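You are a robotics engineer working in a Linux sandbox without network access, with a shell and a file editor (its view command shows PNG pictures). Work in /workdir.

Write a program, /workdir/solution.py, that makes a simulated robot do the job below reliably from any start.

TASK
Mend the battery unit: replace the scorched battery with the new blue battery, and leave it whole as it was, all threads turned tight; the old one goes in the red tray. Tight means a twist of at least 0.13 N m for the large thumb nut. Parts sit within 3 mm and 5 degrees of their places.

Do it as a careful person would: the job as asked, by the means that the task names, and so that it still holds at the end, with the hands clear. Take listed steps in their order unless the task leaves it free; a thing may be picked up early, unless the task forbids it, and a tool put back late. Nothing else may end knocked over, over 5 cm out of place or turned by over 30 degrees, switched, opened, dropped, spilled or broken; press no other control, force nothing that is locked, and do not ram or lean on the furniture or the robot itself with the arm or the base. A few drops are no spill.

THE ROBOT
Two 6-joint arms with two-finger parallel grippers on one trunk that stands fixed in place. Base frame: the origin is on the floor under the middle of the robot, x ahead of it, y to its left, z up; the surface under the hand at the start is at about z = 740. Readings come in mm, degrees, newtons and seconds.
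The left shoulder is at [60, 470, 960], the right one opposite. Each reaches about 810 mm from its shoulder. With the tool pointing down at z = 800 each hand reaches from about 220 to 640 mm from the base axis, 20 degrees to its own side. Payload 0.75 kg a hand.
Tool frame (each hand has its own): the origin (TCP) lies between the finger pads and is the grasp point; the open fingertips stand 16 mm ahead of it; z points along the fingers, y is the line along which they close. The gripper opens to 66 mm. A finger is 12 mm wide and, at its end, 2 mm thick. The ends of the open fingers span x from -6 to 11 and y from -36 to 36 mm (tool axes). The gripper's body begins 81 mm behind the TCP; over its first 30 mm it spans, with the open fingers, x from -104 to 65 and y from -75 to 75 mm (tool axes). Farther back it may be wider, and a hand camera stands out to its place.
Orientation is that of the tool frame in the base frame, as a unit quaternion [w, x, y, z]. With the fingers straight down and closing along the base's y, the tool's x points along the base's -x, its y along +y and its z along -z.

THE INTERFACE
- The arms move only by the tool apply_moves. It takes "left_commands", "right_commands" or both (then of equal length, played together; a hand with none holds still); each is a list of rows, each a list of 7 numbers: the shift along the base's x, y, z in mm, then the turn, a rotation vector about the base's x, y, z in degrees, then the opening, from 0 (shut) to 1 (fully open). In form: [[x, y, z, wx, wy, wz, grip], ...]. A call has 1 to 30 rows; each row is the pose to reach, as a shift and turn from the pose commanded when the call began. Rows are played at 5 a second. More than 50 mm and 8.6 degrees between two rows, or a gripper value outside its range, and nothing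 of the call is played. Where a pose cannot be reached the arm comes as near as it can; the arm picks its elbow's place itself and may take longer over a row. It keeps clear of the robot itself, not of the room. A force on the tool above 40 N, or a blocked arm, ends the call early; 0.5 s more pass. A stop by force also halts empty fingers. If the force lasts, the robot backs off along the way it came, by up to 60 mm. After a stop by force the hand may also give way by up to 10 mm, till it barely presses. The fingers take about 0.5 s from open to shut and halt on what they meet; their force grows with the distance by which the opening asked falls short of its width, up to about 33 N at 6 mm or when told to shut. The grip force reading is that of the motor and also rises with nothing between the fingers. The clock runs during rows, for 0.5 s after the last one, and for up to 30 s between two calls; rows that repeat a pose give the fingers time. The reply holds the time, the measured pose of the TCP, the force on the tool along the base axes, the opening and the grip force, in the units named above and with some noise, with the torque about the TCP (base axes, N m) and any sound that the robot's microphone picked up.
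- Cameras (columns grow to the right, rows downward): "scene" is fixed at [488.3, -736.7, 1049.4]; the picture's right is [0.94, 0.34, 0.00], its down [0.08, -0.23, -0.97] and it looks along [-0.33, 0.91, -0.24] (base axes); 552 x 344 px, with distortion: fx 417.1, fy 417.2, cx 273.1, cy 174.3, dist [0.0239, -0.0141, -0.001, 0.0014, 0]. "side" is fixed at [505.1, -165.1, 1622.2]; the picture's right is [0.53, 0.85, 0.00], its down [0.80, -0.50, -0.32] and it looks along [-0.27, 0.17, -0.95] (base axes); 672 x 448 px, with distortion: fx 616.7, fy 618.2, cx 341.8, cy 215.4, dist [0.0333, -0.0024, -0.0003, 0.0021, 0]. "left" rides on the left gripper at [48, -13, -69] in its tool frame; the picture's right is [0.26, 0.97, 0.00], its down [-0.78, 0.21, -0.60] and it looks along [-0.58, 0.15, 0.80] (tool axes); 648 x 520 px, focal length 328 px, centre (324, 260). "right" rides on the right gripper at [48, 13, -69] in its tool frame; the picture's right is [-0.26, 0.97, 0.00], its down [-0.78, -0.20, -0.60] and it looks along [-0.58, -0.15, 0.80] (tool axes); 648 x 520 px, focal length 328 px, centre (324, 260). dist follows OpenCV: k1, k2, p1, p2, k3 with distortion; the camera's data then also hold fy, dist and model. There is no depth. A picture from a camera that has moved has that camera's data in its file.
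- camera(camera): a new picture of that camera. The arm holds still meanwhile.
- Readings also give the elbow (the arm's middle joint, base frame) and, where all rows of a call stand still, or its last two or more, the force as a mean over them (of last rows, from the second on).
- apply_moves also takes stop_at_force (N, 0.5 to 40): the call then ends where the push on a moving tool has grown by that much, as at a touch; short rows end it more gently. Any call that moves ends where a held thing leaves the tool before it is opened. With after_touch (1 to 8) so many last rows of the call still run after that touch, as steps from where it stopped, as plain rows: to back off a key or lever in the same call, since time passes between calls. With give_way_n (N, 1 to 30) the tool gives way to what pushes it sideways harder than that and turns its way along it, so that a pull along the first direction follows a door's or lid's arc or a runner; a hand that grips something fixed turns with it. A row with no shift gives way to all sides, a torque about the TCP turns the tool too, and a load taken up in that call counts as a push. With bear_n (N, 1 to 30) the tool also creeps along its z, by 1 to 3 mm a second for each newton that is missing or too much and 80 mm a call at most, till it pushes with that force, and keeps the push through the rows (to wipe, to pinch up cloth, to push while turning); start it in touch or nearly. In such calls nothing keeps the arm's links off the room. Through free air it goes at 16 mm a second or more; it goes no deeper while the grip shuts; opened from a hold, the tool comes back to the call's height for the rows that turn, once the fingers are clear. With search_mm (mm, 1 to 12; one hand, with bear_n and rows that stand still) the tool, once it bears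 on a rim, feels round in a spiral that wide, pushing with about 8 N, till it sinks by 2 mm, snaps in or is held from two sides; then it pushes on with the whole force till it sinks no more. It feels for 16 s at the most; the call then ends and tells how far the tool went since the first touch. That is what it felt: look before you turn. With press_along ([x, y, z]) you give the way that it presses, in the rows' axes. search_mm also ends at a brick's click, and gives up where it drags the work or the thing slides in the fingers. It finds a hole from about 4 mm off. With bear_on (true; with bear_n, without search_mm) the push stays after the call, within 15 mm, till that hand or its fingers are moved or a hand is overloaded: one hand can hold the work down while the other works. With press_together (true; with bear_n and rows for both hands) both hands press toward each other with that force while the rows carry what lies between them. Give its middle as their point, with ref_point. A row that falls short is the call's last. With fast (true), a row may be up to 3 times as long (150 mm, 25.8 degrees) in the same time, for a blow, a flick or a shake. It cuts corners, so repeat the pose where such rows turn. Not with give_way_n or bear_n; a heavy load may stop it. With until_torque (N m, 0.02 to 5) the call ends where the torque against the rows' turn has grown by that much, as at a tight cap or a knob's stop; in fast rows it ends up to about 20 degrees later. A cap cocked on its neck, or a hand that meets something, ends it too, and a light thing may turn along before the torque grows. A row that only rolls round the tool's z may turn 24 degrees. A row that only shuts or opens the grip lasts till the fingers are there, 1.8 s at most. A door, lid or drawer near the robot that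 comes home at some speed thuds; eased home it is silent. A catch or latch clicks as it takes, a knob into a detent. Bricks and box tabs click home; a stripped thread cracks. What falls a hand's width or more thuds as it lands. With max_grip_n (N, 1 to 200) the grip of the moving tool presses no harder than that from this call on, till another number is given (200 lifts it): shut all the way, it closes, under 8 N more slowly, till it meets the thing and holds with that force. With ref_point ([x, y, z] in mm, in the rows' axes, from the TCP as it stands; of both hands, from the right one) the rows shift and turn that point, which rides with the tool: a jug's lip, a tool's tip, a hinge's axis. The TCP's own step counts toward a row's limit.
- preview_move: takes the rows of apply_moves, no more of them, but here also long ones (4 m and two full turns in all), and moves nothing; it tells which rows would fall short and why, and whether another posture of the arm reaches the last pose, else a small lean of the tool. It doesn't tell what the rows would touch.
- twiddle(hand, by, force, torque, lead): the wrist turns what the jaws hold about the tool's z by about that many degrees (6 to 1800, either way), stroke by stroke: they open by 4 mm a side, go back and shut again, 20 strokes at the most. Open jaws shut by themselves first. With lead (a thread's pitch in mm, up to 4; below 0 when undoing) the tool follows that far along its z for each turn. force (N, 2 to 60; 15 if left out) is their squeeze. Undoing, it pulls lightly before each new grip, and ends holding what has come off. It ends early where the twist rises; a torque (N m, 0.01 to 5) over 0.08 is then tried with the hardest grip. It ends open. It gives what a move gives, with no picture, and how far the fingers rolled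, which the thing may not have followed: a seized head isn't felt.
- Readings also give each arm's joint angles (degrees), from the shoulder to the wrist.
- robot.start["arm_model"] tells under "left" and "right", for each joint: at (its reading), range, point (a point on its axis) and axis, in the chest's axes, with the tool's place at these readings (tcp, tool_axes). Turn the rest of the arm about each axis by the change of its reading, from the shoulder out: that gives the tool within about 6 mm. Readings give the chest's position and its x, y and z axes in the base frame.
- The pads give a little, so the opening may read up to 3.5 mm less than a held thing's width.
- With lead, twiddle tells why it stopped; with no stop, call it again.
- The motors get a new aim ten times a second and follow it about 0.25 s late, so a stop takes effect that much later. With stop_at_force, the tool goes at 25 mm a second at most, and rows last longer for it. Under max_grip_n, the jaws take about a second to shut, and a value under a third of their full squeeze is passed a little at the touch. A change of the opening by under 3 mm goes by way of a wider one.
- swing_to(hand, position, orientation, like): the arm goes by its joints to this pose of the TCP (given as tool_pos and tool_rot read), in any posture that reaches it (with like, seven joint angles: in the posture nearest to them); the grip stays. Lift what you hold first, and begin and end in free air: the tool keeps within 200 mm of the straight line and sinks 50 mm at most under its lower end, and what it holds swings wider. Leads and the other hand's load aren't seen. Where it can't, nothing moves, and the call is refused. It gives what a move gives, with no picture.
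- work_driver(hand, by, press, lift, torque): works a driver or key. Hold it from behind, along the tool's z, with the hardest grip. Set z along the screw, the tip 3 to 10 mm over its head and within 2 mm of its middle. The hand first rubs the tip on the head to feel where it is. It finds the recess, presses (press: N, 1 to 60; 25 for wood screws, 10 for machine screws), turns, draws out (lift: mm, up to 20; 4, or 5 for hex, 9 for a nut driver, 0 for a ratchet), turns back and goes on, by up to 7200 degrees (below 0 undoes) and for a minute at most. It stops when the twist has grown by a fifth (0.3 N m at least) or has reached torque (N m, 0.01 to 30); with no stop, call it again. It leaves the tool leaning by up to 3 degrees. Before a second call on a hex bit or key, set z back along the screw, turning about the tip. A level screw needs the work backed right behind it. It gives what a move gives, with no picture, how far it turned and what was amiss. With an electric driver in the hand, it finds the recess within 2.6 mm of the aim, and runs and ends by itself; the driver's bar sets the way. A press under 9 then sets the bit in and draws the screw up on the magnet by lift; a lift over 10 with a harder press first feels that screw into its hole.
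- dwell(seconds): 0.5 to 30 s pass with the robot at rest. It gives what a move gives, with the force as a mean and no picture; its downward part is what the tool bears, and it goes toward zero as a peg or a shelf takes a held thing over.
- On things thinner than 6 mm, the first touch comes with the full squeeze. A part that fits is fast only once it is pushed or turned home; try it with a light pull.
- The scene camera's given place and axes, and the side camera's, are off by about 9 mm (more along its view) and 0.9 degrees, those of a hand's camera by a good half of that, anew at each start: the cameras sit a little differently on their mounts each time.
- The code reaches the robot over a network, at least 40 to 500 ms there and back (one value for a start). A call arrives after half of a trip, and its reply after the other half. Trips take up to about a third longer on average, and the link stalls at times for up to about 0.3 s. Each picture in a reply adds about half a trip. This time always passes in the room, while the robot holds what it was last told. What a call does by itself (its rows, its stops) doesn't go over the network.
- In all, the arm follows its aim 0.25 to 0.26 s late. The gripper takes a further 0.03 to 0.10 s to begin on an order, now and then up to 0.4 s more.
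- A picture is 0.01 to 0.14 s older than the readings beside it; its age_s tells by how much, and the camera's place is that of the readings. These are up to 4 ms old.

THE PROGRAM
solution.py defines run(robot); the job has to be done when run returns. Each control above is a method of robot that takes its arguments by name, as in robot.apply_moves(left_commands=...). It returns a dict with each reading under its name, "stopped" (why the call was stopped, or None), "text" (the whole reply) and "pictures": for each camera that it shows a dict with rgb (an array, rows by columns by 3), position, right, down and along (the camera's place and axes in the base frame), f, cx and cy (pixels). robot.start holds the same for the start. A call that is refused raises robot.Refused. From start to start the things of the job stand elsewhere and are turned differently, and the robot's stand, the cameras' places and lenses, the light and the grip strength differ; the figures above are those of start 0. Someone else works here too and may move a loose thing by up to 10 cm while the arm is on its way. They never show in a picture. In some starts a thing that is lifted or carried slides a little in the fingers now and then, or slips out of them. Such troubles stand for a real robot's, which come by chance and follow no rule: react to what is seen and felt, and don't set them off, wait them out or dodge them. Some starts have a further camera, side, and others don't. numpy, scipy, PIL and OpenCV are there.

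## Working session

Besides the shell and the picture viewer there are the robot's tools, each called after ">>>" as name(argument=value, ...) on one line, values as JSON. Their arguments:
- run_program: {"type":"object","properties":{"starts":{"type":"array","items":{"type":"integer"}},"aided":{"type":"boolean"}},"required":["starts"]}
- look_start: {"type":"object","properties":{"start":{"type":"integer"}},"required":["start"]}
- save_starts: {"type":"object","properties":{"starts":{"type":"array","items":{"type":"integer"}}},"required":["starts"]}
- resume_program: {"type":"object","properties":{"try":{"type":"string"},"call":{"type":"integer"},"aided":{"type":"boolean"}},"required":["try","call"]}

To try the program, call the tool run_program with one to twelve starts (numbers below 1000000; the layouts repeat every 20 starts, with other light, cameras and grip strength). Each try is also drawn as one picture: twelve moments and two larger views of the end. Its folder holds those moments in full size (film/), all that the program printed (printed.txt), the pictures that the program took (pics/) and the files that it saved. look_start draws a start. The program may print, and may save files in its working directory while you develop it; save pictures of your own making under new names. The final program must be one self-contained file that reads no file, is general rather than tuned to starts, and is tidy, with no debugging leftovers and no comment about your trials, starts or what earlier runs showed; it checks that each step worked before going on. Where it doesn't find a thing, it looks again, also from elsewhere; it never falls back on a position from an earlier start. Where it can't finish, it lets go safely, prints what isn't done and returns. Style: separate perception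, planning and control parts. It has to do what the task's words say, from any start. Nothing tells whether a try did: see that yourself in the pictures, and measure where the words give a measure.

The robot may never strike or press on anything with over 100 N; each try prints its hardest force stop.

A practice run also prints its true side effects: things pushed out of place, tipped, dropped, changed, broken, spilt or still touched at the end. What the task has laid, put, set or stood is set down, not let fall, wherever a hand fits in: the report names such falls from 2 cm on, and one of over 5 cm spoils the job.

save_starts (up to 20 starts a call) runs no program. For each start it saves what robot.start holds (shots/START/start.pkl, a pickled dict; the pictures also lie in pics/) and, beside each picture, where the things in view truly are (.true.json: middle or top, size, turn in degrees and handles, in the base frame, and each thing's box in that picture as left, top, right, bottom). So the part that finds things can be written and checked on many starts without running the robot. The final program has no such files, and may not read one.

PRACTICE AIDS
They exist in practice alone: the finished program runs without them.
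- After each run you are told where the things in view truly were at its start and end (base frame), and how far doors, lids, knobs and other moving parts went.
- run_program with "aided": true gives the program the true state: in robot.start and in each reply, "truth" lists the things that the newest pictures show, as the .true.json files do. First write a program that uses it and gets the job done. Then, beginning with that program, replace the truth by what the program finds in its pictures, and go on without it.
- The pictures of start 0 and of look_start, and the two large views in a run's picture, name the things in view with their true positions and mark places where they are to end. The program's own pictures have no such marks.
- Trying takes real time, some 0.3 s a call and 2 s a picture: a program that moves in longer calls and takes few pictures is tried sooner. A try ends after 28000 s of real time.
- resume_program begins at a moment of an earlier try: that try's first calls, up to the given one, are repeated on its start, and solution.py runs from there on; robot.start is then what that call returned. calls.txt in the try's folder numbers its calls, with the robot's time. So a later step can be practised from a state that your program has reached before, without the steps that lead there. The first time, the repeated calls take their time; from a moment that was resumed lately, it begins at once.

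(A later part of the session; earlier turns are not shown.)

```bash
cd /workdir; cat src/k_arm.py src/l_skills.py
```

```text
# ======================================================================================
# Control: the arms
# ======================================================================================

class Kinematics:
    """The six moving joints of one arm."""

    def __init__(self, start, side):
        model = start["arm_model"][side]
        chest = pose(start["chest position"], np.array(start["chest axes"], float).T)
        self.moving = [i for i, (low, high) in enumerate(model["range"]) if high > low]
        self.home = np.array(model["at"], float)[self.moving]
        self.limits = np.array(model["range"], float)[self.moving]
        self.points = carry(chest, np.array(model["point"])[self.moving])
        self.axes = unit(np.array(model["axis"])[self.moving] @ chest[:3, :3].T)
        self.tool = chest @ pose(model["tcp"], Rotation.from_matrix(np.array(model["tool_axes"]).T).as_matrix())
        self.shoulder = self.points[1]
        self.span = length(self.points[2] - self.points[1]) + length(self.points[4] - self.points[2])
        self.hand_length = length(self.tool[:3, 3] - self.points[4])

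    def forward(self, joints):
        """The tool's pose, and its motion per degree of each joint."""
        link, axes, points = np.eye(4), [], []
        for axis, point, angle in zip(self.axes, self.points, joints - self.home):
            axes.append(link[:3, :3] @ axis)
            points.append(carry(link, point))
            rotation = turn(axis * angle)
            link = link @ pose(point - rotation @ point, rotation)
        tool = link @ self.tool
        axes = np.array(axes)
        return tool, np.r_[np.radians(np.cross(axes, tool[:3, 3] - points)).T, axes.T]

    def solve(self, tool, joints):
        """Joint angles near the given ones for the tool's pose, or as near it as they get."""
        scale = np.array([1, 1, 1, 3, 3, 3.0])
        for _ in range(40):
            reached, jacobian = self.forward(joints)
            a = jacobian * scale[:, None]
            step = np.linalg.solve(a.T @ a + 0.02 * np.eye(6), a.T @ (motion(reached, tool) * scale))
            joints = joints + step * min(1.0, 15 / max(np.abs(step).max(), 1e-9))
            joints[2] = max(joints[2], 8.0)
            if np.abs(step).max() < 0.005:
                break
        return joints


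class Rig:
    """The link to the robot; keeps the newest readings."""

    def __init__(self, robot):
        self.robot, self.readings = robot, robot.start

    def call(self, control, **arguments):
        reply = getattr(self.robot, control)(**arguments)
        if "left_tool_pos" in reply:
            self.readings = reply
        return reply


class Arm:
    """One arm.  Each joint sags and trails its aim by its friction, so the aim is led by that much."""

    TRAIL = np.array([0.11, 0.88, 0.22, 0.09, 0.09, 0.05])
    SAG = np.array([0.0, -1.5, -0.45, 0.0, 0.0, 0.0])
    SCATTER = np.array([0.08, 0.12, 0.14, 0.08, 0.1, 0.1])
    MOUNTS = {"left": pose((48.5, -12.5, -67.9), turn((-31.2, -23.95, 72.45))),
              "right": pose((48.5, 12.5, -70.3), turn((-25.75, -33.35, 100.82)))}

    def __init__(self, rig, side):
        self.rig, self.side = rig, side
        self.kinematics = Kinematics(rig.robot.start, side)
        self.mount = self.MOUNTS[side]    # the camera in the tool frame
        self.error = np.zeros(15)         # of the readings, as the Registration has it
        self.sag = self.SAG.copy()
        self.lead = -np.sign(self.SAG) * self.TRAIL
        self.aim = self.joints + self.sag + self.lead
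        self.grip = 1.0

    def reading(self, name):
        return self.rig.readings[f"{self.side}_{name}"]

    @property
    def joints(self):
        return np.array(self.reading("joint angles"), float)[self.kinematics.moving]

    @property
    def gap(self):
        return float(self.reading("finger_gap"))

    @property
    def place(self):
        return np.array(self.reading("tool_pos"), float)

    def true_pose(self, joints, place):
        """The tool's pose that goes with these readings."""
        offsets, foot, passing = np.split(self.error, (6, 9))
        forward = self.kinematics.forward
        return moved(pose(place - forward(joints)[0][:3, 3] + foot) @ forward(joints + offsets)[0], passing)

    @property
    def tool(self):
        return self.true_pose(self.joints, self.place)

    @property
    def roll_sense(self):
        """+1 where the last joint turns the tool anticlockwise, seen from above."""
        return np.sign(self.kinematics.forward(self.joints)[1][5, 5])

    @property
    def roll_angle(self):
        return self.roll_sense * self.joints[5]

    @property
    def roll_trail(self):
        """How far the last joint's aim lies ahead of it, anticlockwise."""
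        return self.roll_sense * (self.aim - self.joints)[5]

    def _stretch(self, tools):
        """From the shoulder to the wrist, for any number of tool poses."""
        k = self.kinematics
        return tools[..., :3, 3] - self.error[6:9] - k.hand_length * tools[..., :3, 2] - k.shoulder

    def spare_reach(self, tools):
        """How much farther the arm could stretch."""
        return self.kinematics.span - np.linalg.norm(self._stretch(tools), axis=-1)

    def roll_at(self, tools):
        """About the roll_angle that goes with tool poses that point down."""
        stretch = self._stretch(tools)
        facing = np.arctan2(-tools[..., 1, 0], -tools[..., 0, 0])
        return wrap(np.degrees(facing - np.arctan2(stretch[..., 1], stretch[..., 0])))

    def within_reach(self, tool, spare=12.0):
        """The pose, drawn level toward the shoulder as far as need be."""
        stretch = self._stretch(tool)
        excess = length(stretch[:2]) - np.sqrt((self.kinematics.span - spare) ** 2 - stretch[2] ** 2)
        return pose((*(-max(excess, 0.0) * unit(stretch[:2])), 0.0)) @ tool

    def _play(self, aims, **options):
        """Send joint aims as rows; returns why a call was stopped, or None."""
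        slack = self.aim - self.joints - self.lead
        for first in range(0, len(aims), 30):
            origin, part = self.kinematics.forward(self.aim)[0], aims[first:first + 30]
            rows = [[*motion(origin, self.kinematics.forward(aim)[0]).tolist(), self.grip] for aim in part]
            stopped = self.rig.call("apply_moves", **{f"{self.side}_commands": rows}, **options)["stopped"]
            self.aim = part[-1]
            if stopped:
                self.aim, self.lead = self.joints + self.sag, np.zeros(6)
                return stopped
        self.lead = np.clip(self.aim - self.joints - slack, -self.TRAIL, self.TRAIL)
        return None

    def _led(self, path):
        """Aims that make the joints follow the path, and each joint's lead at its end."""
        aims, lead, before = [], self.lead, self.joints
        for joints in path:
            change = joints - before
            going = np.abs(change) > 0.06
            lead = np.where(going, np.sign(change) * self.TRAIL, lead)
            before = np.where(going, joints, before)
            aims.append(before + self.sag + lead)
        return aims, lead

    def posture(self, target):
        """Joint angles with which the tool truly has the target pose."""
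        k, start = self.kinematics, self.joints + self.error[:6]
        joints = k.solve(moved(k.forward(start)[0], motion(self.tool, target)), start) - self.error[:6]
        joints[5] = wrap(joints[5])
        return joints

    def _path(self, targets, stride):
        """Joint angles along straight lines through the targets, slowing down at the end."""
        k, start, path = self.kinematics, self.joints, []
        for target in targets:
            end = self.posture(target)
            first, last = k.forward(start)[0][:3, 3], k.forward(end)[0][:3, 3]
            count = int(max(length(last - first) / stride, np.abs(end - start)[3:].max() / 6)) + 1
            finish = (0.5, 0.15, 0.0) if target is targets[-1] else (0.0,)
            for share in np.r_[np.arange(1, count), count - np.array(finish)] / count:
                between = start + share * (end - start)
                path.append(k.solve(pose(first + share * (last - first), k.forward(between)[0][:3, :3]), between))
            start = end
        return path

    def swing(self, position):
        """Go to a pose in free air by the robot's own means, which makes the commanded pose known."""
        self.rig.call("swing_to", hand=self.side, position=list(map(float, position)),
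                      orientation=[0.0, 0.0, 1.0, 0.0], like=self.reading("joint angles"))
        self.aim = self.kinematics.solve(hand_pose(position), self.joints)
        self.lead = np.clip(self.aim - self.joints - self.sag, -self.TRAIL, self.TRAIL)

    def travel(self, *targets, stride=25.0, wait=3, touching=False):
        """Move in straight lines; returns why the move was stopped, or None."""
        start = self.joints
        aims, lead = self._led(self._path(targets, stride))
        stopped = self._play(aims + aims[-1:] * wait)
        if not stopped:
            went = np.abs(self.joints - start) > 0.4
            self.lead = np.where(went, lead, self.lead)
            if wait >= 3 and not touching:
                self.sag += 0.25 * went * np.clip(self.aim - self.joints - self.lead - self.sag, -1, 1)
        return stopped

    def _trim(self, miss, tolerance):
        """The change of those joints that are worth moving for this miss."""
        jacobian = self.kinematics.forward(self.joints)[1] / tolerance[:, None]
        miss, best, change = miss / tolerance, np.inf, np.zeros(6)
        for bits in range(1, 64):
            choice = np.flatnonzero([bits >> j & 1 for j in range(6)])
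            columns = jacobian[:, choice]
            step = np.linalg.solve(columns.T @ columns + 0.5 * np.eye(len(choice)), columns.T @ miss)
            cost = (np.sum((miss - columns @ step) ** 2) + 0.5 * step @ step
                    + np.sum((columns * self.SCATTER[choice]) ** 2))
            if cost < best:
                best, change = cost, np.zeros(6)
                change[choice] = step
        return change

    def settle(self, target, tolerance, tries=8):
        """Close in on the target in steps that fall a little short."""
        tolerance = np.array(tolerance, float)
        for _ in range(tries):
            miss = motion(self.tool, target)
            if np.abs(miss / tolerance).max() < 1:
                return True
            start, change = self.joints, self._trim(miss, tolerance)
            way = np.sign(change)
            pulling = way * np.maximum(self.lead * way, 0.8 * self.TRAIL) + 0.7 * change
            resting = np.clip(self.lead, -0.7 * self.TRAIL, 0.7 * self.TRAIL)
            self._play([self.aim - self.lead + np.where(way != 0, pulling, resting)] * 5)
            self.lead = np.where((self.joints - start) * way > 0.15, way * self.TRAIL, self.lead)
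        return np.abs(motion(self.tool, target) / tolerance).max() < 1

    def set_grip(self, opening, **options):
        self.grip = float(np.clip(opening, 0.0, 1.0))
        return self._play([self.aim], **options)

    def roll(self, angle, stride=22.0, wait=1, **options):
        """Turn the last joint alone, anticlockwise seen from above."""
        count = int(abs(angle) / stride) + 1
        step = np.eye(6)[5] * self.roll_sense * angle / count
        return self._play([self.aim + step * min(n + 1, count) for n in range(count + wait)], **options)

    def _bearing(self, shift):
        """The aim with which the tool would rest this far from where it is held now."""
        k = self.kinematics
        return k.solve(pose(shift) @ k.forward(self.joints)[0], self.joints) + self.sag

    def bear(self, depth):
        """Let the arm go slack but for a downward push; it gives about a newton per mm."""
        return self._play([self._bearing((0, 0, -depth))] * 3)

    def pull(self, height):
        """Pull straight up with the big joints alone, so that a thing that stays isn't dragged aside."""
        lifting = self.kinematics.forward(self.joints)[1][2] * (0, 1, 1, 0, 0, 0)
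        change = height * lifting / (lifting @ lifting) + np.sign(lifting) * self.TRAIL
        return self._play([self.joints + self.sag + share * change for share in (0.5, 0.75, 1, 1, 1)])

    def stir(self, radius, depth, twist=0.0, rounds=2):
        """Bear down while the aim circles ever wider and twists, so that what sits on a rim slides in."""
        shares = np.arange(1, 8 * rounds + 1) / (8 * rounds)
        angles = 2 * np.pi * rounds * shares
        spiral = np.c_[radius * np.cos(angles), radius * np.sin(angles), twist * np.sin(1.5 * angles)]
        spiral = np.r_[spiral * (0.4 + 0.6 * shares)[:, None], np.zeros((3, 3))]
        return self._play([self._bearing((x, y, -depth)) + roll * np.eye(6)[5] for x, y, roll in spiral])


# ======================================================================================
# Control: looking, picking up, setting down and fitting in
# ======================================================================================

class Trouble(Exception):
    """A step did not work out."""


class Hands:
    """What the two hands can do.  One works at a time while the other rests out of its way."""

    SAFE_HEIGHT = BENCH + 135

    def __init__(self, rig, arms, scene, bench, planner):
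        self.rig, self.arms, self.scene, self.bench, self.planner = rig, arms, scene, bench, planner
        self.resting, self.calibrated = set(), set()
        self.surveyed = False
        self.touched = False    # the case may have been pushed since the last picture

    # ---- moving

    def check_hold(self, arm):
        part = self.scene.held(arm)
        if part and arm.gap < self.planner.grip(part).width - 11:
            part.lose()
            raise Trouble(f"the {part.name} has slipped out of the fingers")

    def press(self, arm, *targets, stride=2.0, wait=3, touching=True):
        """A slow move that may end in touch; returns why it was stopped, or None."""
        self.touched |= touching and outside(self.scene.case.pose, targets[-1][:3, 3], CASE_HALF) < 40
        stopped = arm.travel(*targets, stride=stride, wait=wait, touching=touching)
        if stopped:
            note('stopped', stopped[:150], arm.gap)  #dbg
            arm.set_grip(arm.grip)
        self.check_hold(arm)
        return stopped

    def move(self, arm, *targets, stride=25.0, wait=3):
        """A move through free air."""
        stopped = self.press(arm, *targets, stride=stride, wait=wait, touching=False)
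        if stopped:
            raise Trouble(f"the {arm.side} arm was stopped ({stopped})")

    def _rise(self, arm):
        """The poses by which the hand gets straight up to the safe height."""
        tool = arm.tool
        if tool[2, 3] > self.SAFE_HEIGHT - 10:
            return []
        clear = raised(tool, max(BENCH + 85 - tool[2, 3], 0))
        return [clear, arm.within_reach(raised(tool, self.SAFE_HEIGHT - tool[2, 3]))]

    def rest(self, arm):
        if arm not in self.resting:
            place = self.planner.resting_place(arm)
            if self._rise(arm):
                self.move(arm, *self._rise(arm), hand_pose(place), wait=0)
            arm.swing(place)
            self.resting.add(arm)

    def use(self, arm):
        for other in self.arms:
            if other is not arm:
                self.rest(other)
        self.resting.discard(arm)

    def approach(self, arm, target):
        """Bring the empty hand over the top of everything to a pose above the work."""
        self.use(arm)
        over = arm.within_reach(raised(target, max(self.SAFE_HEIGHT - target[2, 3], 0)))
        self.move(arm, *self._rise(arm), over, arm.within_reach(target, 5))

    def open(self, arm, gap):
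        arm.set_grip(gap / FULL_GAP)

    # ---- looking

    def picture(self, arm):
        if self.touched:
            self.scene.registration.loosen_case(1.5, 1.0)
            self.touched = False
        self.scene.registration.follow(arm)
        return Sight(View(self.rig.call("camera", camera=arm.side)["pictures"][arm.side]), arm)

    def look(self, arm, part):
        """A picture in which the part is found; whatever the hand holds is followed as well."""
        scene, sight = self.scene, self.picture(arm)
        note('look', arm.side, part.name, 'call', len(self.rig.robot.log) - 1)  #dbg
        self.check_hold(arm)
        if scene.held(arm):
            scene.track_held(sight)
        if part is not scene.case:
            scene.track(sight, scene.case)
        if not part.holder and not scene.find(sight, part):
            if part is scene.case:
                self.surveyed = False
            else:
                part.lose()
            raise Trouble(f"the {part.name} isn't where it was")
        return sight

    def _calibrate(self, arm, sights):
        mount, fit = max((calibrate_mount(sight.view, arm.mount, arm.gap) for sight in sights),
                         key=lambda result: result[1].support)
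        note('mount', arm.side, round(fit.support, 2), offset(arm.mount, mount))  #dbg
        if fit.support > 0.5:
            arm.mount = mount
            self.calibrated.add(arm)

    def survey(self):
        """Look over the bench from high up, find every part that isn't known, and map the free places."""
        scene, sights, self.surveyed = self.scene, [], False
        for wide in (False, True):
            for arm in self.arms:
                self.rest(arm)
                self.use(arm)
                self.open(arm, FULL_GAP)
                own = []
                for viewpoint in self.planner.viewpoints(arm, wide):
                    self.move(arm, viewpoint, stride=35)
                    own.append(self.picture(arm))
                if arm not in self.calibrated:
                    self._calibrate(arm, own)
                self.surveyed |= any([scene.find(sight, scene.case) for sight in own])
                sights += own
            if self.surveyed:
                self.bench.draw(sights)
                if all([part.known or scene.locate(sights, part) for part in scene.parts]):
                    return self.bench.mark_clutter()
        missing = [part for part in scene.parts if not part.known] or [scene.case]
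        raise Trouble(f"the {missing[0].name} is nowhere to be seen")

    def seek(self, arm, part):
        """Look for a part around the place where it was last; tells whether it was found."""
        for height, yaw in ((130, 0), (130, 180), (210, 0)):
            tool = hand_pose(part.pose[:3, 3] * (1, 1, 0) + (0, 0, BENCH + height), yaw) @ pose((-15, 0, 0))
            if abs(arm.roll_at(tool)) < 160:
                self.approach(arm, tool)
                sight = self.picture(arm)
                self.scene.find(sight, self.scene.case)
                if self.scene.locate([sight], part):
                    return True
        return False

    # ---- picking up and setting down

    def aim_at(self, arm, part, grasp, heights):
        """Come down toward a grasp, looking at each height."""
        scene = self.scene
        for height in heights:
            self.move(arm, arm.within_reach(raised(part.pose @ grasp, height), 5), stride=12)
            self.look(arm, scene.case if part.mounted else part)

    def close_on(self, arm, part, grasp):
        """Go the last way down, and shut the fingers on the part."""
        target = part.pose @ grasp
        self.press(arm, target, stride=5)
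        arm.settle(target, (1, 1, 1.5, 1.2, 1.2, 3 if part is self.scene.nut else 1), 4)
        note('at', part.name, motion(target, arm.tool))  #dbg
        if part is self.scene.old and part.mounted:    # only its upper half stands out of the pocket
            arm.bear(3)
        arm.set_grip(0, max_grip_n=200)
        if abs(arm.gap - self.planner.grip(part).width) > 4.5:
            raise Trouble(f"the fingers have missed the {part.name}")

    def pick(self, arm, part, grasp):
        scene, planned = self.scene, part.pose
        arm.grip = self.planner.grip(part).opening / FULL_GAP
        self.approach(arm, raised(planned @ grasp, 55))
        self.look(arm, scene.case if part.mounted else part)
        change = offset(planned, part.pose)
        if length(change[:2]) > 25 or abs(change[5]) > 15:
            raise Trouble(f"the {part.name} has been moved")
        self.aim_at(arm, part, grasp, (20,))
        self.close_on(arm, part, grasp)
        part.attach(arm)
        self.lift(arm)

    def lift(self, arm):
        """Draw the held part straight up, clear of what it sat in, and see how it is held."""
        part = self.scene.held(arm)
        self.press(arm, raised(arm.tool, 15), stride=3)
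        self.move(arm, self.planner.route(part, part.pose)[0], stride=6)
        self.look(arm, part)
        note('in hand', part.in_hand[:3, 3], part.in_hand[:2, 2] * 57.3, arm.gap)  #dbg

    def carry_to(self, arm, goal):
        self.move(arm, *self.planner.route(self.scene.held(arm), goal))

    def let_go(self, arm):
        self.open(arm, arm.gap + 12)
        self.move(arm, raised(arm.tool, 35), stride=8)

    def set_down(self, arm, goal):
        """Lower the held part until it stands, and let go."""
        part = self.scene.held(arm)
        target = goal @ inverse(part.in_hand)
        self.move(arm, raised(target, 10), stride=8)
        self.press(arm, raised(target, -5), stride=3)
        height = part.pose[2, 3] - goal[2, 3]
        note('down', part.name, height)  #dbg
        if height > 7:
            raise Trouble(f"something is in the way of the {part.name}")
        part.put(level_pose(*part.pose[:2, 3], goal[2, 3], yaw_of(part.pose)))
        self.let_go(arm)
        self.look(arm, part)

    def park(self, arm, onward):
        """Set the held part down on a free place of the bench."""
        part = self.scene.held(arm)
        for _ in range(4):
            move = self.planner.choose(part, self.planner.parking(part, onward))
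            if move.goal is None:
                break
            note('park', part.name, move.goal[:3, 3] - self.scene.case.pose[:3, 3], yaw_of(move.goal), move.cost)  #dbg
            self.carry_to(arm, move.goal)
            self.bench.recheck(self.look(arm, part))
            if self.planner.room(part, move.goal[None])[0] > 4:
                return self.set_down(arm, move.goal)
        raise Trouble(f"there is no free place for the {part.name}")

    def lay_in_tray(self, arm):
        part = self.scene.held(arm)
        for _ in range(4):
            move = self.planner.choose(part, self.planner.tray())
            if move.goal is None:
                break
            self.carry_to(arm, move.goal)
            before = self.scene.tray.pose
            self.look(arm, self.scene.tray)
            change = self.scene.tray.pose[:3, 3] - before[:3, 3]
            if length(change) < 15:
                return self.set_down(arm, pose(change) @ move.goal)
        raise Trouble("cannot get over the tray")

    # ---- fitting in

    def over_seat(self, part, yaw, height):
        """The tool's pose with which the held part stands so high over its seat."""
        return self.scene.seat(part) @ level_pose(0, 0, height, yaw) @ inverse(part.in_hand)

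    def _height(self, part):
        return self.scene.off_seat(part, part.pose)[0][2]

    def line_up(self, arm, yaw, entry):
        """Hold the part just above the height at which it would first touch, and right over its seat."""
        part, scene = self.scene.held(arm), self.scene
        self.carry_to(arm, scene.seat(part) @ level_pose(0, 0, 0, yaw))
        before = scene.case.pose
        self.look(arm, scene.case)
        if length(scene.case.pose[:2, 3] - before[:2, 3]) > 15:
            raise Trouble("the unit has been moved")
        if not part.sits_well:
            raise Trouble(f"the {part.name} hangs askew in the fingers")
        spin = 5.0 if part is scene.nut else 0.35
        self.move(arm, self.over_seat(part, yaw, entry + 6), stride=5)
        for _ in range(3):
            arm.settle(self.over_seat(part, yaw, entry + 5), (0.5, 0.5, 2.5, 0.8, 0.8, spin), 4)
            self.look(arm, scene.case)
            miss = motion(arm.tool, self.over_seat(part, yaw, entry + 5))
            note('line up', miss)  #dbg
            if length(miss[:2]) < 1.5 and abs(miss[5]) < 3 * spin:
                break
        arm.settle(self.over_seat(part, yaw, entry + 4), (0.4, 0.4, 2.5, 0.8, 0.8, spin), 4)
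        self.check_hold(arm)

    def _pass(self, arm, yaw, entry):
        """Lower the part past a rim at this height, wiggling it if it catches; tells whether it passed."""
        part = self.scene.held(arm)
        self.press(arm, self.over_seat(part, yaw, entry - 6))
        for radius in (2.0, 3.5, None):
            note('pass', entry, self.scene.off_seat(part, part.pose))  #dbg
            if self._height(part) < entry - 2.5:
                return True
            if radius:
                arm.stir(radius, 6, twist=radius)
                self.check_hold(arm)
        return False

    def fit_in(self, arm, goal):
        """Put the held battery into its pocket, or the bar onto the stud and the pins."""
        part, scene = self.scene.held(arm), self.scene
        yaw = 180.0 * round(yaw_of(inverse(scene.seat(part)) @ goal) / 180)
        foot = scene.seat(part)[2, 3] - part.half[2] - BENCH
        entries = [top - foot for top in ((STUD_TOP, PIN_TOP) if part is scene.bar else (DECK,))]
        for _ in range(3):
            self.line_up(arm, yaw, entries[0])
            if all(self._pass(arm, yaw, entry) for entry in entries):
                tips_below = TIP_Z - part.in_hand[2, 3]
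                home = 0.0 if part is scene.bar else max(tips_below, 0.0)    # the fingertips meet the deck first
                self.press(arm, self.over_seat(part, yaw, home - 4), stride=3)
                note('home', home, scene.off_seat(part, part.pose))  #dbg
                part.put(scene.seat(part), mounted=True)
                self.let_go(arm)
                return self.confirm_seated(arm, part)
            self.press(arm, raised(arm.tool, entries[0] + 8 - self._height(part)), stride=3)
        raise Trouble(f"the {part.name} doesn't go into its place")

    def confirm_seated(self, arm, part):
        scene = self.scene
        seen = scene.fit(self.look(arm, scene.case), part, part.pose, scene.HELD)
        note('seated', seen is not None and scene.off_seat(part, seen))  #dbg
        if seen is None or not scene.seated(part, seen):
            part.lose()
            raise Trouble(f"the {part.name} isn't seated")
```

```bash
cd /workdir; cat src/m_thread.py src/n_job.py
```

```text
class NutTurner:
    """Turns the thumb nut in strokes of the wrist's last joint, with a look before each new grip."""

    SWEEP = 165.0                  # the joint goes this far to either side
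    FREE = THREAD_LENGTH - 0.5     # height above its seat at which the nut rests loose on the stud
    STIFFNESS = 0.17               # N m for each degree by which it trails its aim
    FRICTION = 0.07                # N m that the joint itself takes
    SNUG, FAIR, TIGHT = 0.07, 0.17, 0.25

    def __init__(self, hands):
        self.hands, self.scene, self.nut = hands, hands.scene, hands.scene.nut

    def _arm(self):
        return max(self.hands.arms, key=lambda arm: arm.spare_reach(hand_pose(self.nut.pose[:3, 3])))

    def _tool(self, arm, roll, height):
        """The tool so high over the nut's middle, with the last joint at this angle."""
        place = self.nut.pose[:3, 3] + (0, 0, height)
        return hand_pose(place, roll - arm.roll_at(hand_pose(place)))

    def _come_over(self, arm, roll):
        arm.grip = self.hands.planner.grip(self.nut).opening / FULL_GAP
        self.hands.approach(arm, self._tool(arm, 0.9 * roll, 65))
        self.hands.look(arm, self.scene.case)
        self.hands.move(arm, self._tool(arm, 0.9 * roll, 28), stride=12)
        arm.roll(roll - arm.roll_angle)

    def _upright(self, arm, height):
        return hand_pose(self.nut.pose[:3, 3] + (0, 0, height), yaw_of(arm.tool) + 180)

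    def _rise(self, arm):
        """How high the nut stands above its seat."""
        rise = self.scene.measure_nut(self.hands.look(arm, self.scene.case))
        note('rise', rise)  #dbg
        if rise is None:
            self.nut.lose()
            self.nut.mounted = False
            raise Trouble("the thumb nut isn't on the stud")
        return rise

    def _grip(self, arm, height):
        """Take hold of the nut and bear on it lightly; returns how the last joint trails in free air."""
        target = self._upright(arm, height)
        self.hands.press(arm, target, stride=5)
        arm.settle(target, (1.2, 1, 2, 1.2, 1.2, 5), 4)
        note('grip', motion(target, arm.tool)[:3])  #dbg
        slack = arm.roll_trail
        arm.set_grip(0, max_grip_n=200)
        if abs(arm.gap - self.hands.planner.grip(self.nut).width) > 4.5:
            raise Trouble("the fingers have missed the thumb nut")
        arm.bear(2)
        return slack

    def _draw_back(self, arm, roll):
        """Let go, and turn the hand back above the nut."""
        self.hands.open(arm, self.hands.planner.grip(self.nut).opening)
        self.hands.move(arm, self._upright(arm, 26), stride=8, wait=1)
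        arm.roll(roll - arm.roll_angle)

    def _comes_off(self, arm):
        """Pull lightly on the gripped nut; tells whether it leaves the unit."""
        before = arm.tool[2, 3]
        arm.pull(7.0)
        note('pull', arm.tool[2, 3] - before)  #dbg
        if arm.tool[2, 3] - before > 3:
            self.scene.track(self.hands.picture(arm), self.scene.case)
            note('pull seen', arm.tool[2, 3] - before)  #dbg
            if arm.tool[2, 3] - before > 3:
                return True
        arm.bear(1)
        return False

    def unscrew(self):
        """Ends with the nut in the hand."""
        arm = self._arm()
        self._come_over(arm, -self.SWEEP)
        undone = self._rise(arm)
        for _ in range(14):
            self._grip(arm, 13)
            start = arm.roll_angle
            arm.roll(self.SWEEP - start)
            undone += THREAD_PITCH * (arm.roll_angle - start) / 360
            over = arm.tool[2, 3] - self.scene.seat(self.nut)[2, 3] - self.FREE
            if undone > THREAD_LENGTH - 0.1 and self._comes_off(arm):
                self.nut.put(level_pose(*arm.tool[:2, 3], arm.tool[2, 3] - over))
                self.nut.attach(arm)
                return self.hands.lift(arm)
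            self._draw_back(arm, -self.SWEEP)
            undone = max(undone, self._rise(arm) - 0.3)
        raise Trouble("the thumb nut doesn't come off")

    def start(self, arm):
        """Set the held nut on the stud and give it its first turn."""
        hands, nut = self.hands, self.nut
        entry = STUD_TOP + BENCH - (self.scene.seat(nut)[2, 3] - NUT_HALF_HEIGHT)
        for _ in range(3):
            tool = self.scene.seat(nut) @ inverse(nut.in_hand)
            yaw = self.SWEEP - 8 - arm.roll_at(tool)
            hands.line_up(arm, yaw, entry)
            hands.press(arm, hands.over_seat(nut, yaw, self.FREE - 3.5))
            arm.stir(1.5, 4, rounds=1)
            note('on stud', self.scene.off_seat(nut, nut.pose)[0])  #dbg
            arm.roll(-self.SWEEP - arm.roll_angle)
            hands.check_hold(arm)
            if not self._comes_off(arm):
                nut.put(raised(self.scene.seat(nut), self.FREE - THREAD_PITCH), mounted=True)
                return self._draw_back(arm, self.SWEEP)
            hands.lift(arm)
        raise Trouble("the thumb nut doesn't take the thread")

    def _feel_home(self, arm, slack):
        """Turn on in short steps to the end of the stroke; returns the twist once the nut is tight.
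        The twist shows in how far the last joint trails.  Fingers that slip over the flutes for
        long at a fair twist can give no more."""
        last, best, slipping = 0.0, 0.0, 0.0
        while arm.roll_angle > -self.SWEEP:
            step = 6.0 if last > self.SNUG or best > self.FAIR else 15.0
            if arm.roll(-step, wait=1):
                raise Trouble("the wrist was stopped while it turned the thumb nut")
            now = self.STIFFNESS * (slack - arm.roll_trail) - self.FRICTION
            note('twist %.0f %.2f' % (arm.roll_angle, now), arm.reading('ft_torque')[2], arm.gap) if now > 0.06 or last > 0.06 else 0  #dbg
            last, best = now, max(best, (now + last) / 2)
            slipping += step * (best > self.FAIR)
            if best > self.TIGHT or now > 1.5 * self.TIGHT or slipping > 60:
                arm.roll(now / self.STIFFNESS)
                return max(best, now)
        return None

    def tighten(self):
        """Run the nut down and turn it tight; returns the twist."""
        arm = self._arm()
        if length(arm.tool[:3, 3] - self.nut.pose[:3, 3]) > 40 or arm.roll_angle < self.SWEEP - 10:
            self._come_over(arm, self.SWEEP)
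        for _ in range(16):
            rise = self._rise(arm)
            slack = self._grip(arm, 13 if rise > 1.5 else 14.5)
            if rise > 1.5:
                arm.roll(-self.SWEEP - arm.roll_angle)
            else:
                twist = self._feel_home(arm, slack)
                if twist:
                    self._draw_back(arm, arm.roll_angle)
                    if self._rise(arm) < 1.2:
                        return twist
            self._draw_back(arm, self.SWEEP)
        raise Trouble("the thumb nut doesn't come tight")


# ======================================================================================
# The job
# ======================================================================================

class Job:
    """The steps.  Each starts from wherever the parts are, so it can be taken up again after a mishap."""

    ATTEMPTS = 6

    def __init__(self, robot):
        rig = Rig(robot)
        self.troubles = (Trouble, robot.Refused)
        self.arms = [Arm(rig, side) for side in ("left", "right")]
        self.scene = Scene(self.arms)
        bench = BenchMap(self.scene)
        self.planner = Planner(self.scene, bench, self.arms)
        self.hands = Hands(rig, self.arms, self.scene, bench, self.planner)
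        self.turner = NutTurner(self.hands)
        self.steps = [("look over the bench", self.find_again),
                      ("take off the thumb nut", self.take_off_nut),
                      ("take off the clamp bar", lambda: self.set_aside(self.scene.bar)),
                      ("lay the scorched battery in the tray", self.discard_old),
                      ("put in the new battery", lambda: self.mount(self.scene.new)),
                      ("put on the clamp bar", lambda: self.mount(self.scene.bar)),
                      ("put on the thumb nut", self.put_on_nut),
                      ("turn the thumb nut tight", self.tighten)]

    def fetch(self, part, goals):
        """Get the part into a hand that reaches one of the goals, handing it on by the bench if need be."""
        for _ in range(3):
            move, relayed = self.planner.next_move(part, goals)
            if move.arm is None:
                break
            note('fetch', part.name, move.arm.side, relayed, round(move.cost), 'roll', move.arm.roll_at(part.pose @ move.grasp).round())  #dbg
            if not part.holder:
                self.hands.pick(move.arm, part, move.grasp)
            if not relayed:
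                return move
            self.hands.park(move.arm, goals)
        raise Trouble(f"no hand can bring the {part.name} to its place")

    def set_aside(self, part):
        if part.mounted or part.perched:
            move = self.planner.choose(part, self.planner.parking(part, self.planner.seat(part)))
            if move.arm is None:
                raise Trouble(f"no hand can set the {part.name} aside")
            self.hands.pick(move.arm, part, move.grasp)
        if part.holder:
            self.hands.park(part.holder, self.planner.seat(part))

    def take_off_nut(self):
        if self.scene.nut.mounted:
            self.turner.unscrew()
        self.set_aside(self.scene.nut)

    def discard_old(self):
        old = self.scene.old
        if not self.scene.in_tray(old):
            self.hands.lay_in_tray(self.fetch(old, self.planner.tray()).arm)
        if not self.scene.in_tray(old):
            raise Trouble("the scorched battery isn't in the tray")

    def mount(self, part):
        if not part.mounted:
            move = self.fetch(part, self.planner.seat(part))
            self.hands.fit_in(move.arm, move.goal)

    def put_on_nut(self):
        nut = self.scene.nut
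        if not nut.mounted:
            self.turner.start(self.fetch(nut, self.planner.seat(nut)).arm)

    def tighten(self):
        self.put_on_nut()
        print(f"The thumb nut is tight at about {self.turner.tighten():.2f} N m.")

    def free_hands(self):
        """Set down what is held, and let go of whatever else is between the fingers."""
        for arm in self.arms:
            part = self.scene.held(arm)
            if part:
                self.hands.lift(arm)
                self.hands.park(arm, self.planner.tray() if part is self.scene.old else self.planner.seat(part))
            elif arm.grip == 0:
                self.hands.open(arm, max(arm.gap + 12, 42))

    def find_again(self):
        hands = self.hands
        for part in self.scene.parts:
            if hands.surveyed and not part.known and part.pose is not None:
                hands.seek(max(self.arms, key=lambda arm: arm.spare_reach(hand_pose(part.pose[:3, 3]))), part)
        if not (hands.surveyed and all(part.known for part in self.scene.parts)):
            hands.survey()

    def attempt(self, name, step):
        for attempt in range(self.ATTEMPTS):
            try:
                note('==', name, attempt, 'call', len(self.hands.rig.robot.log) - 1, 't', self.hands.rig.readings['time_s']); snapshot(self)  #dbg
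                if attempt:
                    self.free_hands()
                    self.find_again()
                step()
                return True
            except self.troubles as trouble:
                print(f"Trying to {name}: {trouble}.")
        return False

    def finish(self):
        try:
            self.free_hands()
            for arm in self.arms:
                self.hands.rest(arm)
        except self.troubles as trouble:
            print(f"Could not draw the hands back: {trouble}.")

    def do(self):
        left = [name for name, _ in self.steps]
        for name, step in self.steps:
            if not self.attempt(name, step):
                break
            left.remove(name)
        self.finish()
        print("Not done: " + "; ".join(left) + "." if left else "The battery unit is mended.")


def run(robot):
    Job(robot).do()
```

```bash
cd /workdir; cat src/f_scene.py
```

```text
# ======================================================================================
# Perception: where the parts are
# ======================================================================================

class Sight:
    """A picture of a hand's camera, with where the hand was."""

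    def __init__(self, view, arm):
        self.view, self.arm = view, arm
        self.joints, self.place, self.finger_solids = arm.joints, arm.place, finger_solids(arm.gap)

    @property
    def tool(self):
        return self.arm.true_pose(self.joints, self.place)

    @property
    def camera(self):
        return self.tool @ self.arm.mount

    @property
    def fingers(self):
        tool = self.tool
        return [solid.placed(tool) for solid in self.finger_solids]

    def level(self, seen, z):
        """The level pose at height z that lies on the same line of sight as the seen one."""
        eye = self.camera[:3, 3]
        return level_pose(*(eye + (seen[:3, 3] - eye) * (z - eye[2]) / (seen[2, 3] - eye[2])), yaw_of(seen))

    def plan(self, grid, names, solids):
        """The named colours at a grid of points, from -1 (not at all) to 1; 0 where hidden."""
        camera = self.camera
        local = carry(inverse(camera), grid)
        pixels = self.view.project(local)
        seen = self.view.contains(pixels, 1) & (local[..., 2] > 20)
        for solid in self.fingers + solids:
            seen[seen] = ~solid.hides(camera[:3, 3], grid[seen], margin=1.5)
        return {name: (2 * self.view.sample(pixels, self.view.colours[name]) - 1) * seen for name in names}


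class Registration:
    """A Kalman filter for how far the arms' readings are off, and for where the case stands.

    An arm's error is an offset of each joint, a shift of its foot, and a passing rest at the tool
    that changes with the posture.  The filter's last three numbers are the case's x, y and yaw."""

    LASTING = (1.5, 0.6, 0.7, 3.5, 2.0, 3.0, 4.0, 3.0, 2.0)
    PASSING = (0.8, 0.8, 0.7, 0.4, 0.5, 0.25)

    def __init__(self, arms):
        self.columns = {arm: np.arange(15 * k, 15 * k + 15) for k, arm in enumerate(arms)}
        self.covariance = np.diag(np.square(np.r_[np.tile(self.LASTING + self.PASSING, len(arms)), 0, 0, 0]))
        self.looked_from = {arm: arm.tool for arm in arms}
        for arm in arms:    # the joints' offsets largely cancel in the tool's place
            effect = self._tool_effect(arm, arm.joints)[:3]
            gain = self.covariance @ effect.T @ np.linalg.inv(self.doubt(effect) + 5.0 ** 2 * np.eye(3))
            self.covariance -= gain @ effect @ self.covariance

    def _tool_effect(self, arm, joints):
        effect = np.zeros((6, len(self.covariance)))
        effect[:, self.columns[arm]] = np.c_[arm.kinematics.forward(joints)[1], np.eye(6)[:, :3], np.eye(6)]
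        return effect

    def effect(self, sight, pivot, case=None):
        """The step that the pivot seems to make for each of the filter's numbers; it may ride on the case."""
        def lever(origin):
            result = np.eye(6)
            result[:3, 3:] = np.radians(np.cross(np.eye(3), pivot[:3, 3] - origin[:3, 3])).T
            return np.kron(np.eye(2), pivot[:3, :3].T) @ result

        effect = -lever(sight.tool) @ self._tool_effect(sight.arm, sight.joints)
        if case is not None:
            effect[:, -3:] = lever(case)[:, (0, 1, 5)]
        return effect

    def doubt(self, effect):
        return effect @ self.covariance @ effect.T

    def learn(self, effect, doubt, fit):
        """Correct the arms by a fit; returns the correction of the case."""
        gain = self.covariance @ effect.T @ np.linalg.inv(doubt)
        self.covariance = (self.covariance + self.covariance.T) / 2 + gain @ (fit.spread - doubt) @ gain.T
        change = gain @ fit.step
        for arm, columns in self.columns.items():
            arm.error = arm.error + change[columns]
        return np.r_[change[-3:-1], 0, 0, 0, change[-1]]

    def follow(self, arm):
        """Let the passing error fade by the way that the arm has gone since it last looked."""
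        way, self.looked_from[arm] = motion(self.looked_from[arm], arm.tool), arm.tool
        keep = np.exp(-0.03 - (length(way[:3]) + length(way[3:])) / 150)
        passing = self.columns[arm][-6:]
        self.covariance[passing] *= keep
        self.covariance[:, passing] *= keep
        self.covariance[passing, passing] += (1 - keep ** 2) * np.square(self.PASSING)
        arm.error = arm.error * np.r_[np.ones(9), np.full(6, keep)]

    def loosen_case(self, shift, yaw):
        self.covariance[-3:, -3:] += np.diag(np.square([shift, shift, yaw]))


class Scene:
    """The parts, and how they are found and followed in pictures."""

    # How far a part may be from where it is expected: three shifts and three turns.
    FIXED = (0.2, 0.2, 0.2, 0.15, 0.15, 0.1)
    NEAR = (4, 4, 0.4, 0.4, 0.4, 3)
    FOUND = (12, 12, 10, 3, 3, 8)
    LOOSE = (8, 8, 10, 8, 8, 8)
    HELD = (3, 3, 3, 3, 3, 3)

    def __init__(self, arms):
        self.registration = Registration(arms)
        self.case, self.bar, self.nut, self.tray = case_part(), bar_part(), nut_part(), tray_part()
        self.good = battery_part("good battery", "blue")
        self.old = battery_part("scorched battery", "brown")
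        self.new = battery_part("new battery", "blue")
        self.parts = [self.case, self.tray, self.good, self.old, self.new, self.bar, self.nut]
        self.case.rest, self.case.mounted = level_pose(0, 0, BENCH), True
        for part in (self.good, self.old, self.bar, self.nut):
            part.rest, part.mounted = self.seat(part), True

    def seat(self, part):
        """Where the part belongs.  The case's y points from the scorched battery to the good one."""
        middle = POCKET_FLOOR + BATTERY_HALF[2]
        bar = middle + BATTERY_HALF[2] + BAR_HALF[2]
        places = {self.good: (0, POCKET_Y, middle), self.old: (0, -POCKET_Y, middle),
                  self.new: (0, -POCKET_Y, middle), self.bar: (0, 0, bar),
                  self.nut: (0, 0, bar + BAR_HALF[2] + NUT_HALF_HEIGHT)}
        return self.case.pose @ pose(places[part])

    def off_seat(self, part, p):
        """How far the pose p lies from the part's seat; end for end makes no difference."""
        between = inverse(self.seat(part)) @ p
        return between[:3, 3], tilt_of(between), 0.0 if part is self.nut else wrap(yaw_of(between), 180)

    def seated(self, part, p):
        shift, tilt, yaw = self.off_seat(part, p)
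        return np.abs(shift).max() < 2.5 and tilt < 3 and abs(yaw) < 3

    def in_tray(self, part):
        return outside(self.tray.pose, part.pose[:3, 3], TRAY_HALF) < -BATTERY_HALF[1] and not part.perched

    def held(self, arm):
        return next((part for part in self.parts if part.holder is arm), None)

    def tops(self, points, margin=0.0, skip=None):
        """How high above the bench the resting parts reach within the margin of each point."""
        tops = np.zeros(points.shape[:-1])
        for part in self.parts:
            if part.known and part.holder is None and part is not skip:
                slant = np.abs(part.rest[2, :2]) @ part.half[:2]
                for block in part.blocks:
                    near = outside(part.rest @ pose((*block.centre, 0)), points, block.half) < margin
                    tops = np.maximum(tops, near * (part.rest[2, 3] + block.top + slant - BENCH))
        return tops

    def _placed(self, part, p):
        """The poses of the part and of all that is mounted on it, were it at p."""
        if part is not self.case:
            return {part: p}
        shift = p @ inverse(part.pose)
        return {member: shift @ member.pose for member in self.parts if member.mounted}

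    def _outline(self, sight, placed):
        """What the camera sees of the placed parts."""
        eye = sight.camera[:3, 3]
        poses = {**{part: part.pose for part in self.parts if part.known}, **placed}
        solids = {part: part.solid.placed(p) for part, p in poses.items()}
        return Outline.joined(
            in_sight(part.outline(carry(inverse(p), eye)).placed(p), eye,
                     sight.fingers + [solid for other, solid in solids.items() if other is not part])
            for part, p in placed.items())

    def fit(self, sight, part, guess, leeway, learn=False):
        """The part's pose by its outline near the guess, or None where it doesn't fit there.
        With learn, what the leeway doesn't account for is put down to the arm and to the case."""
        pivot = guess @ pose((0, 0, DECK)) if part is self.case else guess
        if part is self.nut:    # round, and too small to tell its distance and slant well
            leeway = (*leeway[:2], min(leeway[2], 2.0), 0.3, 0.3, 0.01)
        effect = self.registration.effect(sight, pivot, self.case.pose if part.mounted else None)
        own = np.diag(np.square(leeway))
        doubt = own if part.holder else own + self.registration.doubt(effect)
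        fit = best_fit(sight.view, sight.camera, lambda shift: self._outline(sight, self._placed(part, shift @ guess)),
                       pivot, doubt)
        note('    fit', part.name, round(fit.support, 2), fit.points, fit.step, np.sqrt(np.diag(fit.spread))[:3], fit.surprise)  #dbg
        support, points = (0.45, 20) if part is self.nut else (0.65, 80 if part is self.case and not learn else 28)
        vague = max(fit.spread[0, 0], fit.spread[1, 1]) > (5.0 if part in (self.case, self.tray) else 2.5) ** 2
        if fit.support < support or fit.points < points or fit.surprise > 5.5 or vague:
            return None
        if not learn:
            return nudged(pivot, fit.step) @ inverse(pivot) @ guess
        self._put_case(moved(self.case.pose, self.registration.learn(effect, doubt, fit)))
        return nudged(guess, own @ np.linalg.solve(doubt, fit.step))

    def _pattern(self, part, yaw, step):
        """The part's bands as masks of a plan view; the lower parts of a group show only in part."""
        grid = plan_grid((0, 0), np.full(2, length(part.half[:2]) + 20), step, 0.0)
        covered, masks = np.zeros(grid.shape[:2], bool), []
        for member, p in reversed(self._placed(part, level_pose(0, 0, 0, yaw)).items()):
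            distance = outside(p, grid, member.half, member.rounding)
            for band in member.bands:
                mask = (distance > band.inner) & (distance < band.outer) & ~covered
                if member is part or (band.sign > 0 and band.colour in HUES):
                    masks.append((band.colour, (band.sign * mask / max(mask.sum(), 1)).astype(np.float32)))
            covered |= distance < 1
        return masks

    def _search(self, sight, part, ground):
        """Likely poses of the part, if it lies so high above the bench, the best first."""
        step, half = (1.25, (150, 150)) if part is self.nut else (3.0, (300, 400))
        middle = BENCH + ground + (0 if part is self.case else part.half[2])
        top = BENCH + DECK + BATTERY_HALF[2] if part is self.case else middle + part.half[2]
        grid = plan_grid(part.pose[:2, 3] if part is self.nut else sight.tool[:2, 3], half, step, top)
        yaws = [0] if part is self.nut else range(0, 360 if part is self.case else 180, 10)
        if part is self.case and part.known:
            yaws = yaw_of(part.pose) + np.arange(-60, 61, 10)
        patterns = [self._pattern(part, yaw, step) for yaw in yaws]
        solids = [other.solid.placed(other.pose) for other in self.parts if other.known and other is not part
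                  and (other.holder or (other.mounted and part is not self.case))]
        colours = sight.plan(grid, {name for name, _ in patterns[0]}, solids)
        scores = np.array([np.mean([cv2.filter2D(colours[name], -1, mask, borderType=cv2.BORDER_CONSTANT)
                                    for name, mask in pattern], 0) for pattern in patterns])
        if part is self.nut:
            scores *= np.abs(self.tops(grid, skip=part) - ground) < 5
        found = []
        while scores.max() > 0.3 and len(found) < 3:
            k, row, column = np.unravel_index(scores.argmax(), scores.shape)
            found.append((scores.max(), sight, level_pose(*grid[row, column, :2], middle, yaws[k])))
            scores *= np.linalg.norm(grid - grid[row, column], axis=2) > 25
        return found

    def _put_case(self, p):
        for member, place in self._placed(self.case, p).items():
            member.put(place, member.mounted)

    def track(self, sight, part):
        """Follow a resting part that lies about where it is believed to; tells whether it does."""
        leeway = self.FIXED if part is self.case else self.LOOSE if part.perched else self.NEAR
        seen = self.fit(sight, part, part.pose, leeway, learn=not part.perched) if part.known else None
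        if seen is not None and part is not self.case:
            part.rest = seen if part.perched else level_pose(*seen[:2, 3], part.rest[2, 3], yaw_of(seen))
        return seen is not None

    def locate(self, sights, part):
        """Search whole pictures for a part; one that was let fall may lie on the unit."""
        grounds = [0.0]
        if part.pose is not None and part not in (self.case, self.tray):
            steps = (DECK, DECK + BATTERY_HALF[2], DECK + BATTERY_HALF[2] + 2 * BAR_HALF[2])
            grounds += steps if part is self.nut else steps[:1]
        found = [hit for sight in sights for ground in grounds for hit in self._search(sight, part, ground)]
        guesses = [(sight, guess) for _, sight, guess in sorted(found, key=lambda hit: -hit[0])[:7]]
        if part is self.nut and self.bar.mounted:
            guesses.insert(0, (sights[-1], raised(self.seat(part), THREAD_LENGTH / 2)))
        elif part.known:
            guesses.insert(0, (sights[-1], part.pose))
        for sight, guess in guesses:
            note('   candidate', part.name, guess[:3, 3], yaw_of(guess))  #dbg
            seen = self.fit(sight, part, guess, self.LOOSE if guess[2, 3] > BENCH + DECK else self.FOUND)
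            if seen is not None and self._take(sight, part, seen):
                return True
        return False

    def _take(self, sight, part, seen):
        """Accept a pose that a search has found, unless the part cannot lie there."""
        if part is self.case:
            self._put_case(sight.level(seen, BENCH))
            self.registration.loosen_case(40, 15)
            return self.track(sight, part)
        if part is self.new and length(seen[:3, 3] - self.good.pose[:3, 3]) < 15:
            return False
        if part is self.nut and not shows_nut(sight.view, inverse(sight.camera) @ seen):
            return False
        if part is self.nut and self.bar.mounted and length(self.off_seat(part, seen)[0][:2]) < 2.5:
            part.put(raised(self.seat(part), np.clip(self.off_seat(part, seen)[0][2], 0, THREAD_LENGTH)), mounted=True)
            return True
        footprint = carry(seen, plan_grid((0, 0), 0.9 * part.half, 2.5, 0.0))
        ground = self.tops(footprint, skip=part).max() * (part is not self.tray)
        height = seen[2, 3] - part.half[2] - BENCH
        if not -25 < height < ground + 25:
            return False
        if part is not self.tray and self.seated(part, seen):
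            part.put(self.seat(part), mounted=True)
        elif ground > TRAY_WALL + 1 and height > 5:
            part.put(sight.level(seen, BENCH + ground + part.half[2]) if part is self.nut else seen, perched=True)
        else:
            floor = TRAY_WALL if 0 < ground <= TRAY_WALL + 1 else 0.0
            part.put(sight.level(seen, BENCH + floor + part.half[2]))
        return True

    def find(self, sight, part):
        return self.track(sight, part) or self.locate([sight], part)

    def track_held(self, sight):
        """See how the held part sits in the fingers."""
        part = self.held(sight.arm)
        for leeway in (self.HELD, self.LOOSE):
            seen = self.fit(sight, part, part.pose, leeway)
            if seen is not None:
                if part is self.nut:
                    note('    nut z', (seen - part.pose)[2, 3])  #dbg
                    seen[:3, 3] = sight.level(seen, part.pose[2, 3])[:3, 3]
                part.in_hand = inverse(sight.tool) @ seen
                break
        part.sits_well = seen is not None and tilt_of(part.in_hand) < 12

    def measure_nut(self, sight):
        """How high the nut stands above its seat on the stud, or None if it isn't on the stud."""
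        seen = self.fit(sight, self.nut, self.nut.pose, (0.3, 0.3, 1.5))
        if seen is None:
            return None
        rise = self.off_seat(self.nut, seen)[0][2]
        self.nut.rest = raised(self.seat(self.nut), rise)
        return rise


def large_patches(mask, cells):
    labels, sizes = cv2.connectedComponentsWithStats(mask.astype(np.uint8))[1:3]
    return mask & (sizes[labels, cv2.CC_STAT_AREA] >= cells)


class BenchMap:
    """Which places on the bench have been seen bare."""

    STEP = 4.0

    def __init__(self, scene):
        self.scene = scene
        self.grid = plan_grid((420, 0), (280, 520), self.STEP, BENCH)
        self.bare = np.zeros(self.grid.shape[:2], bool)
        self.clutter = ~self.bare

    def _colours(self, sight, *names):
        return sight.plan(self.grid, names, [part.solid.placed(part.pose) for part in self.scene.parts if part.known])

    def draw(self, sights):
        """Judge each place by the picture that shows it most from above."""
        bare = np.array([self._colours(sight, "bare")["bare"] for sight in sights])
        slant = np.array([np.linalg.norm(self.grid - sight.camera[:3, 3], axis=2) for sight in sights])
        bare = np.take_along_axis(bare, np.where(bare == 0, np.inf, slant).argmin(0)[None], 0)[0] > 0
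        self.bare = large_patches(~large_patches(~bare, 4), 1000)

    def mark_clutter(self):
        """Clutter is whatever lies behind the bench's front edge and is no part of the job."""
        front = np.argmax(self.bare.mean(1) > 0.3 * self.bare.mean(1).max())
        self.clutter = ~self.bare & (self.scene.tops(self.grid, 20) == 0)
        self.clutter[:front + 4] = False

    def recheck(self, sight):
        """Strike out the places near the hand where something coloured lies now."""
        near = np.linalg.norm(self.grid[..., :2] - sight.tool[:2, 3], axis=2) < 130
        coloured = np.maximum(*self._colours(sight, "blue", "red").values()) > 0
        self.bare &= ~(large_patches(coloured, 12) & near)

    def _at(self, field, points):
        cells = np.rint((points[..., :2] - self.grid[0, 0, :2]) / self.STEP).astype(int)
        return field[tuple(np.clip(cells[..., k], 0, field.shape[k] - 1) for k in (0, 1))]

    def room(self, points, skip):
        """The distance from each point to the nearest place that isn't free."""
        free = np.pad((self.bare & (self.scene.tops(self.grid, 2, skip) == 0))[1:-1, 1:-1], 1)
        return self._at(self.STEP * cv2.distanceTransform(free.astype(np.uint8), cv2.DIST_L2, 5), points)

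    def cluttered(self, points):
        return self._at(cv2.blur(self.clutter.astype(np.float32), (7, 7)), points)
```

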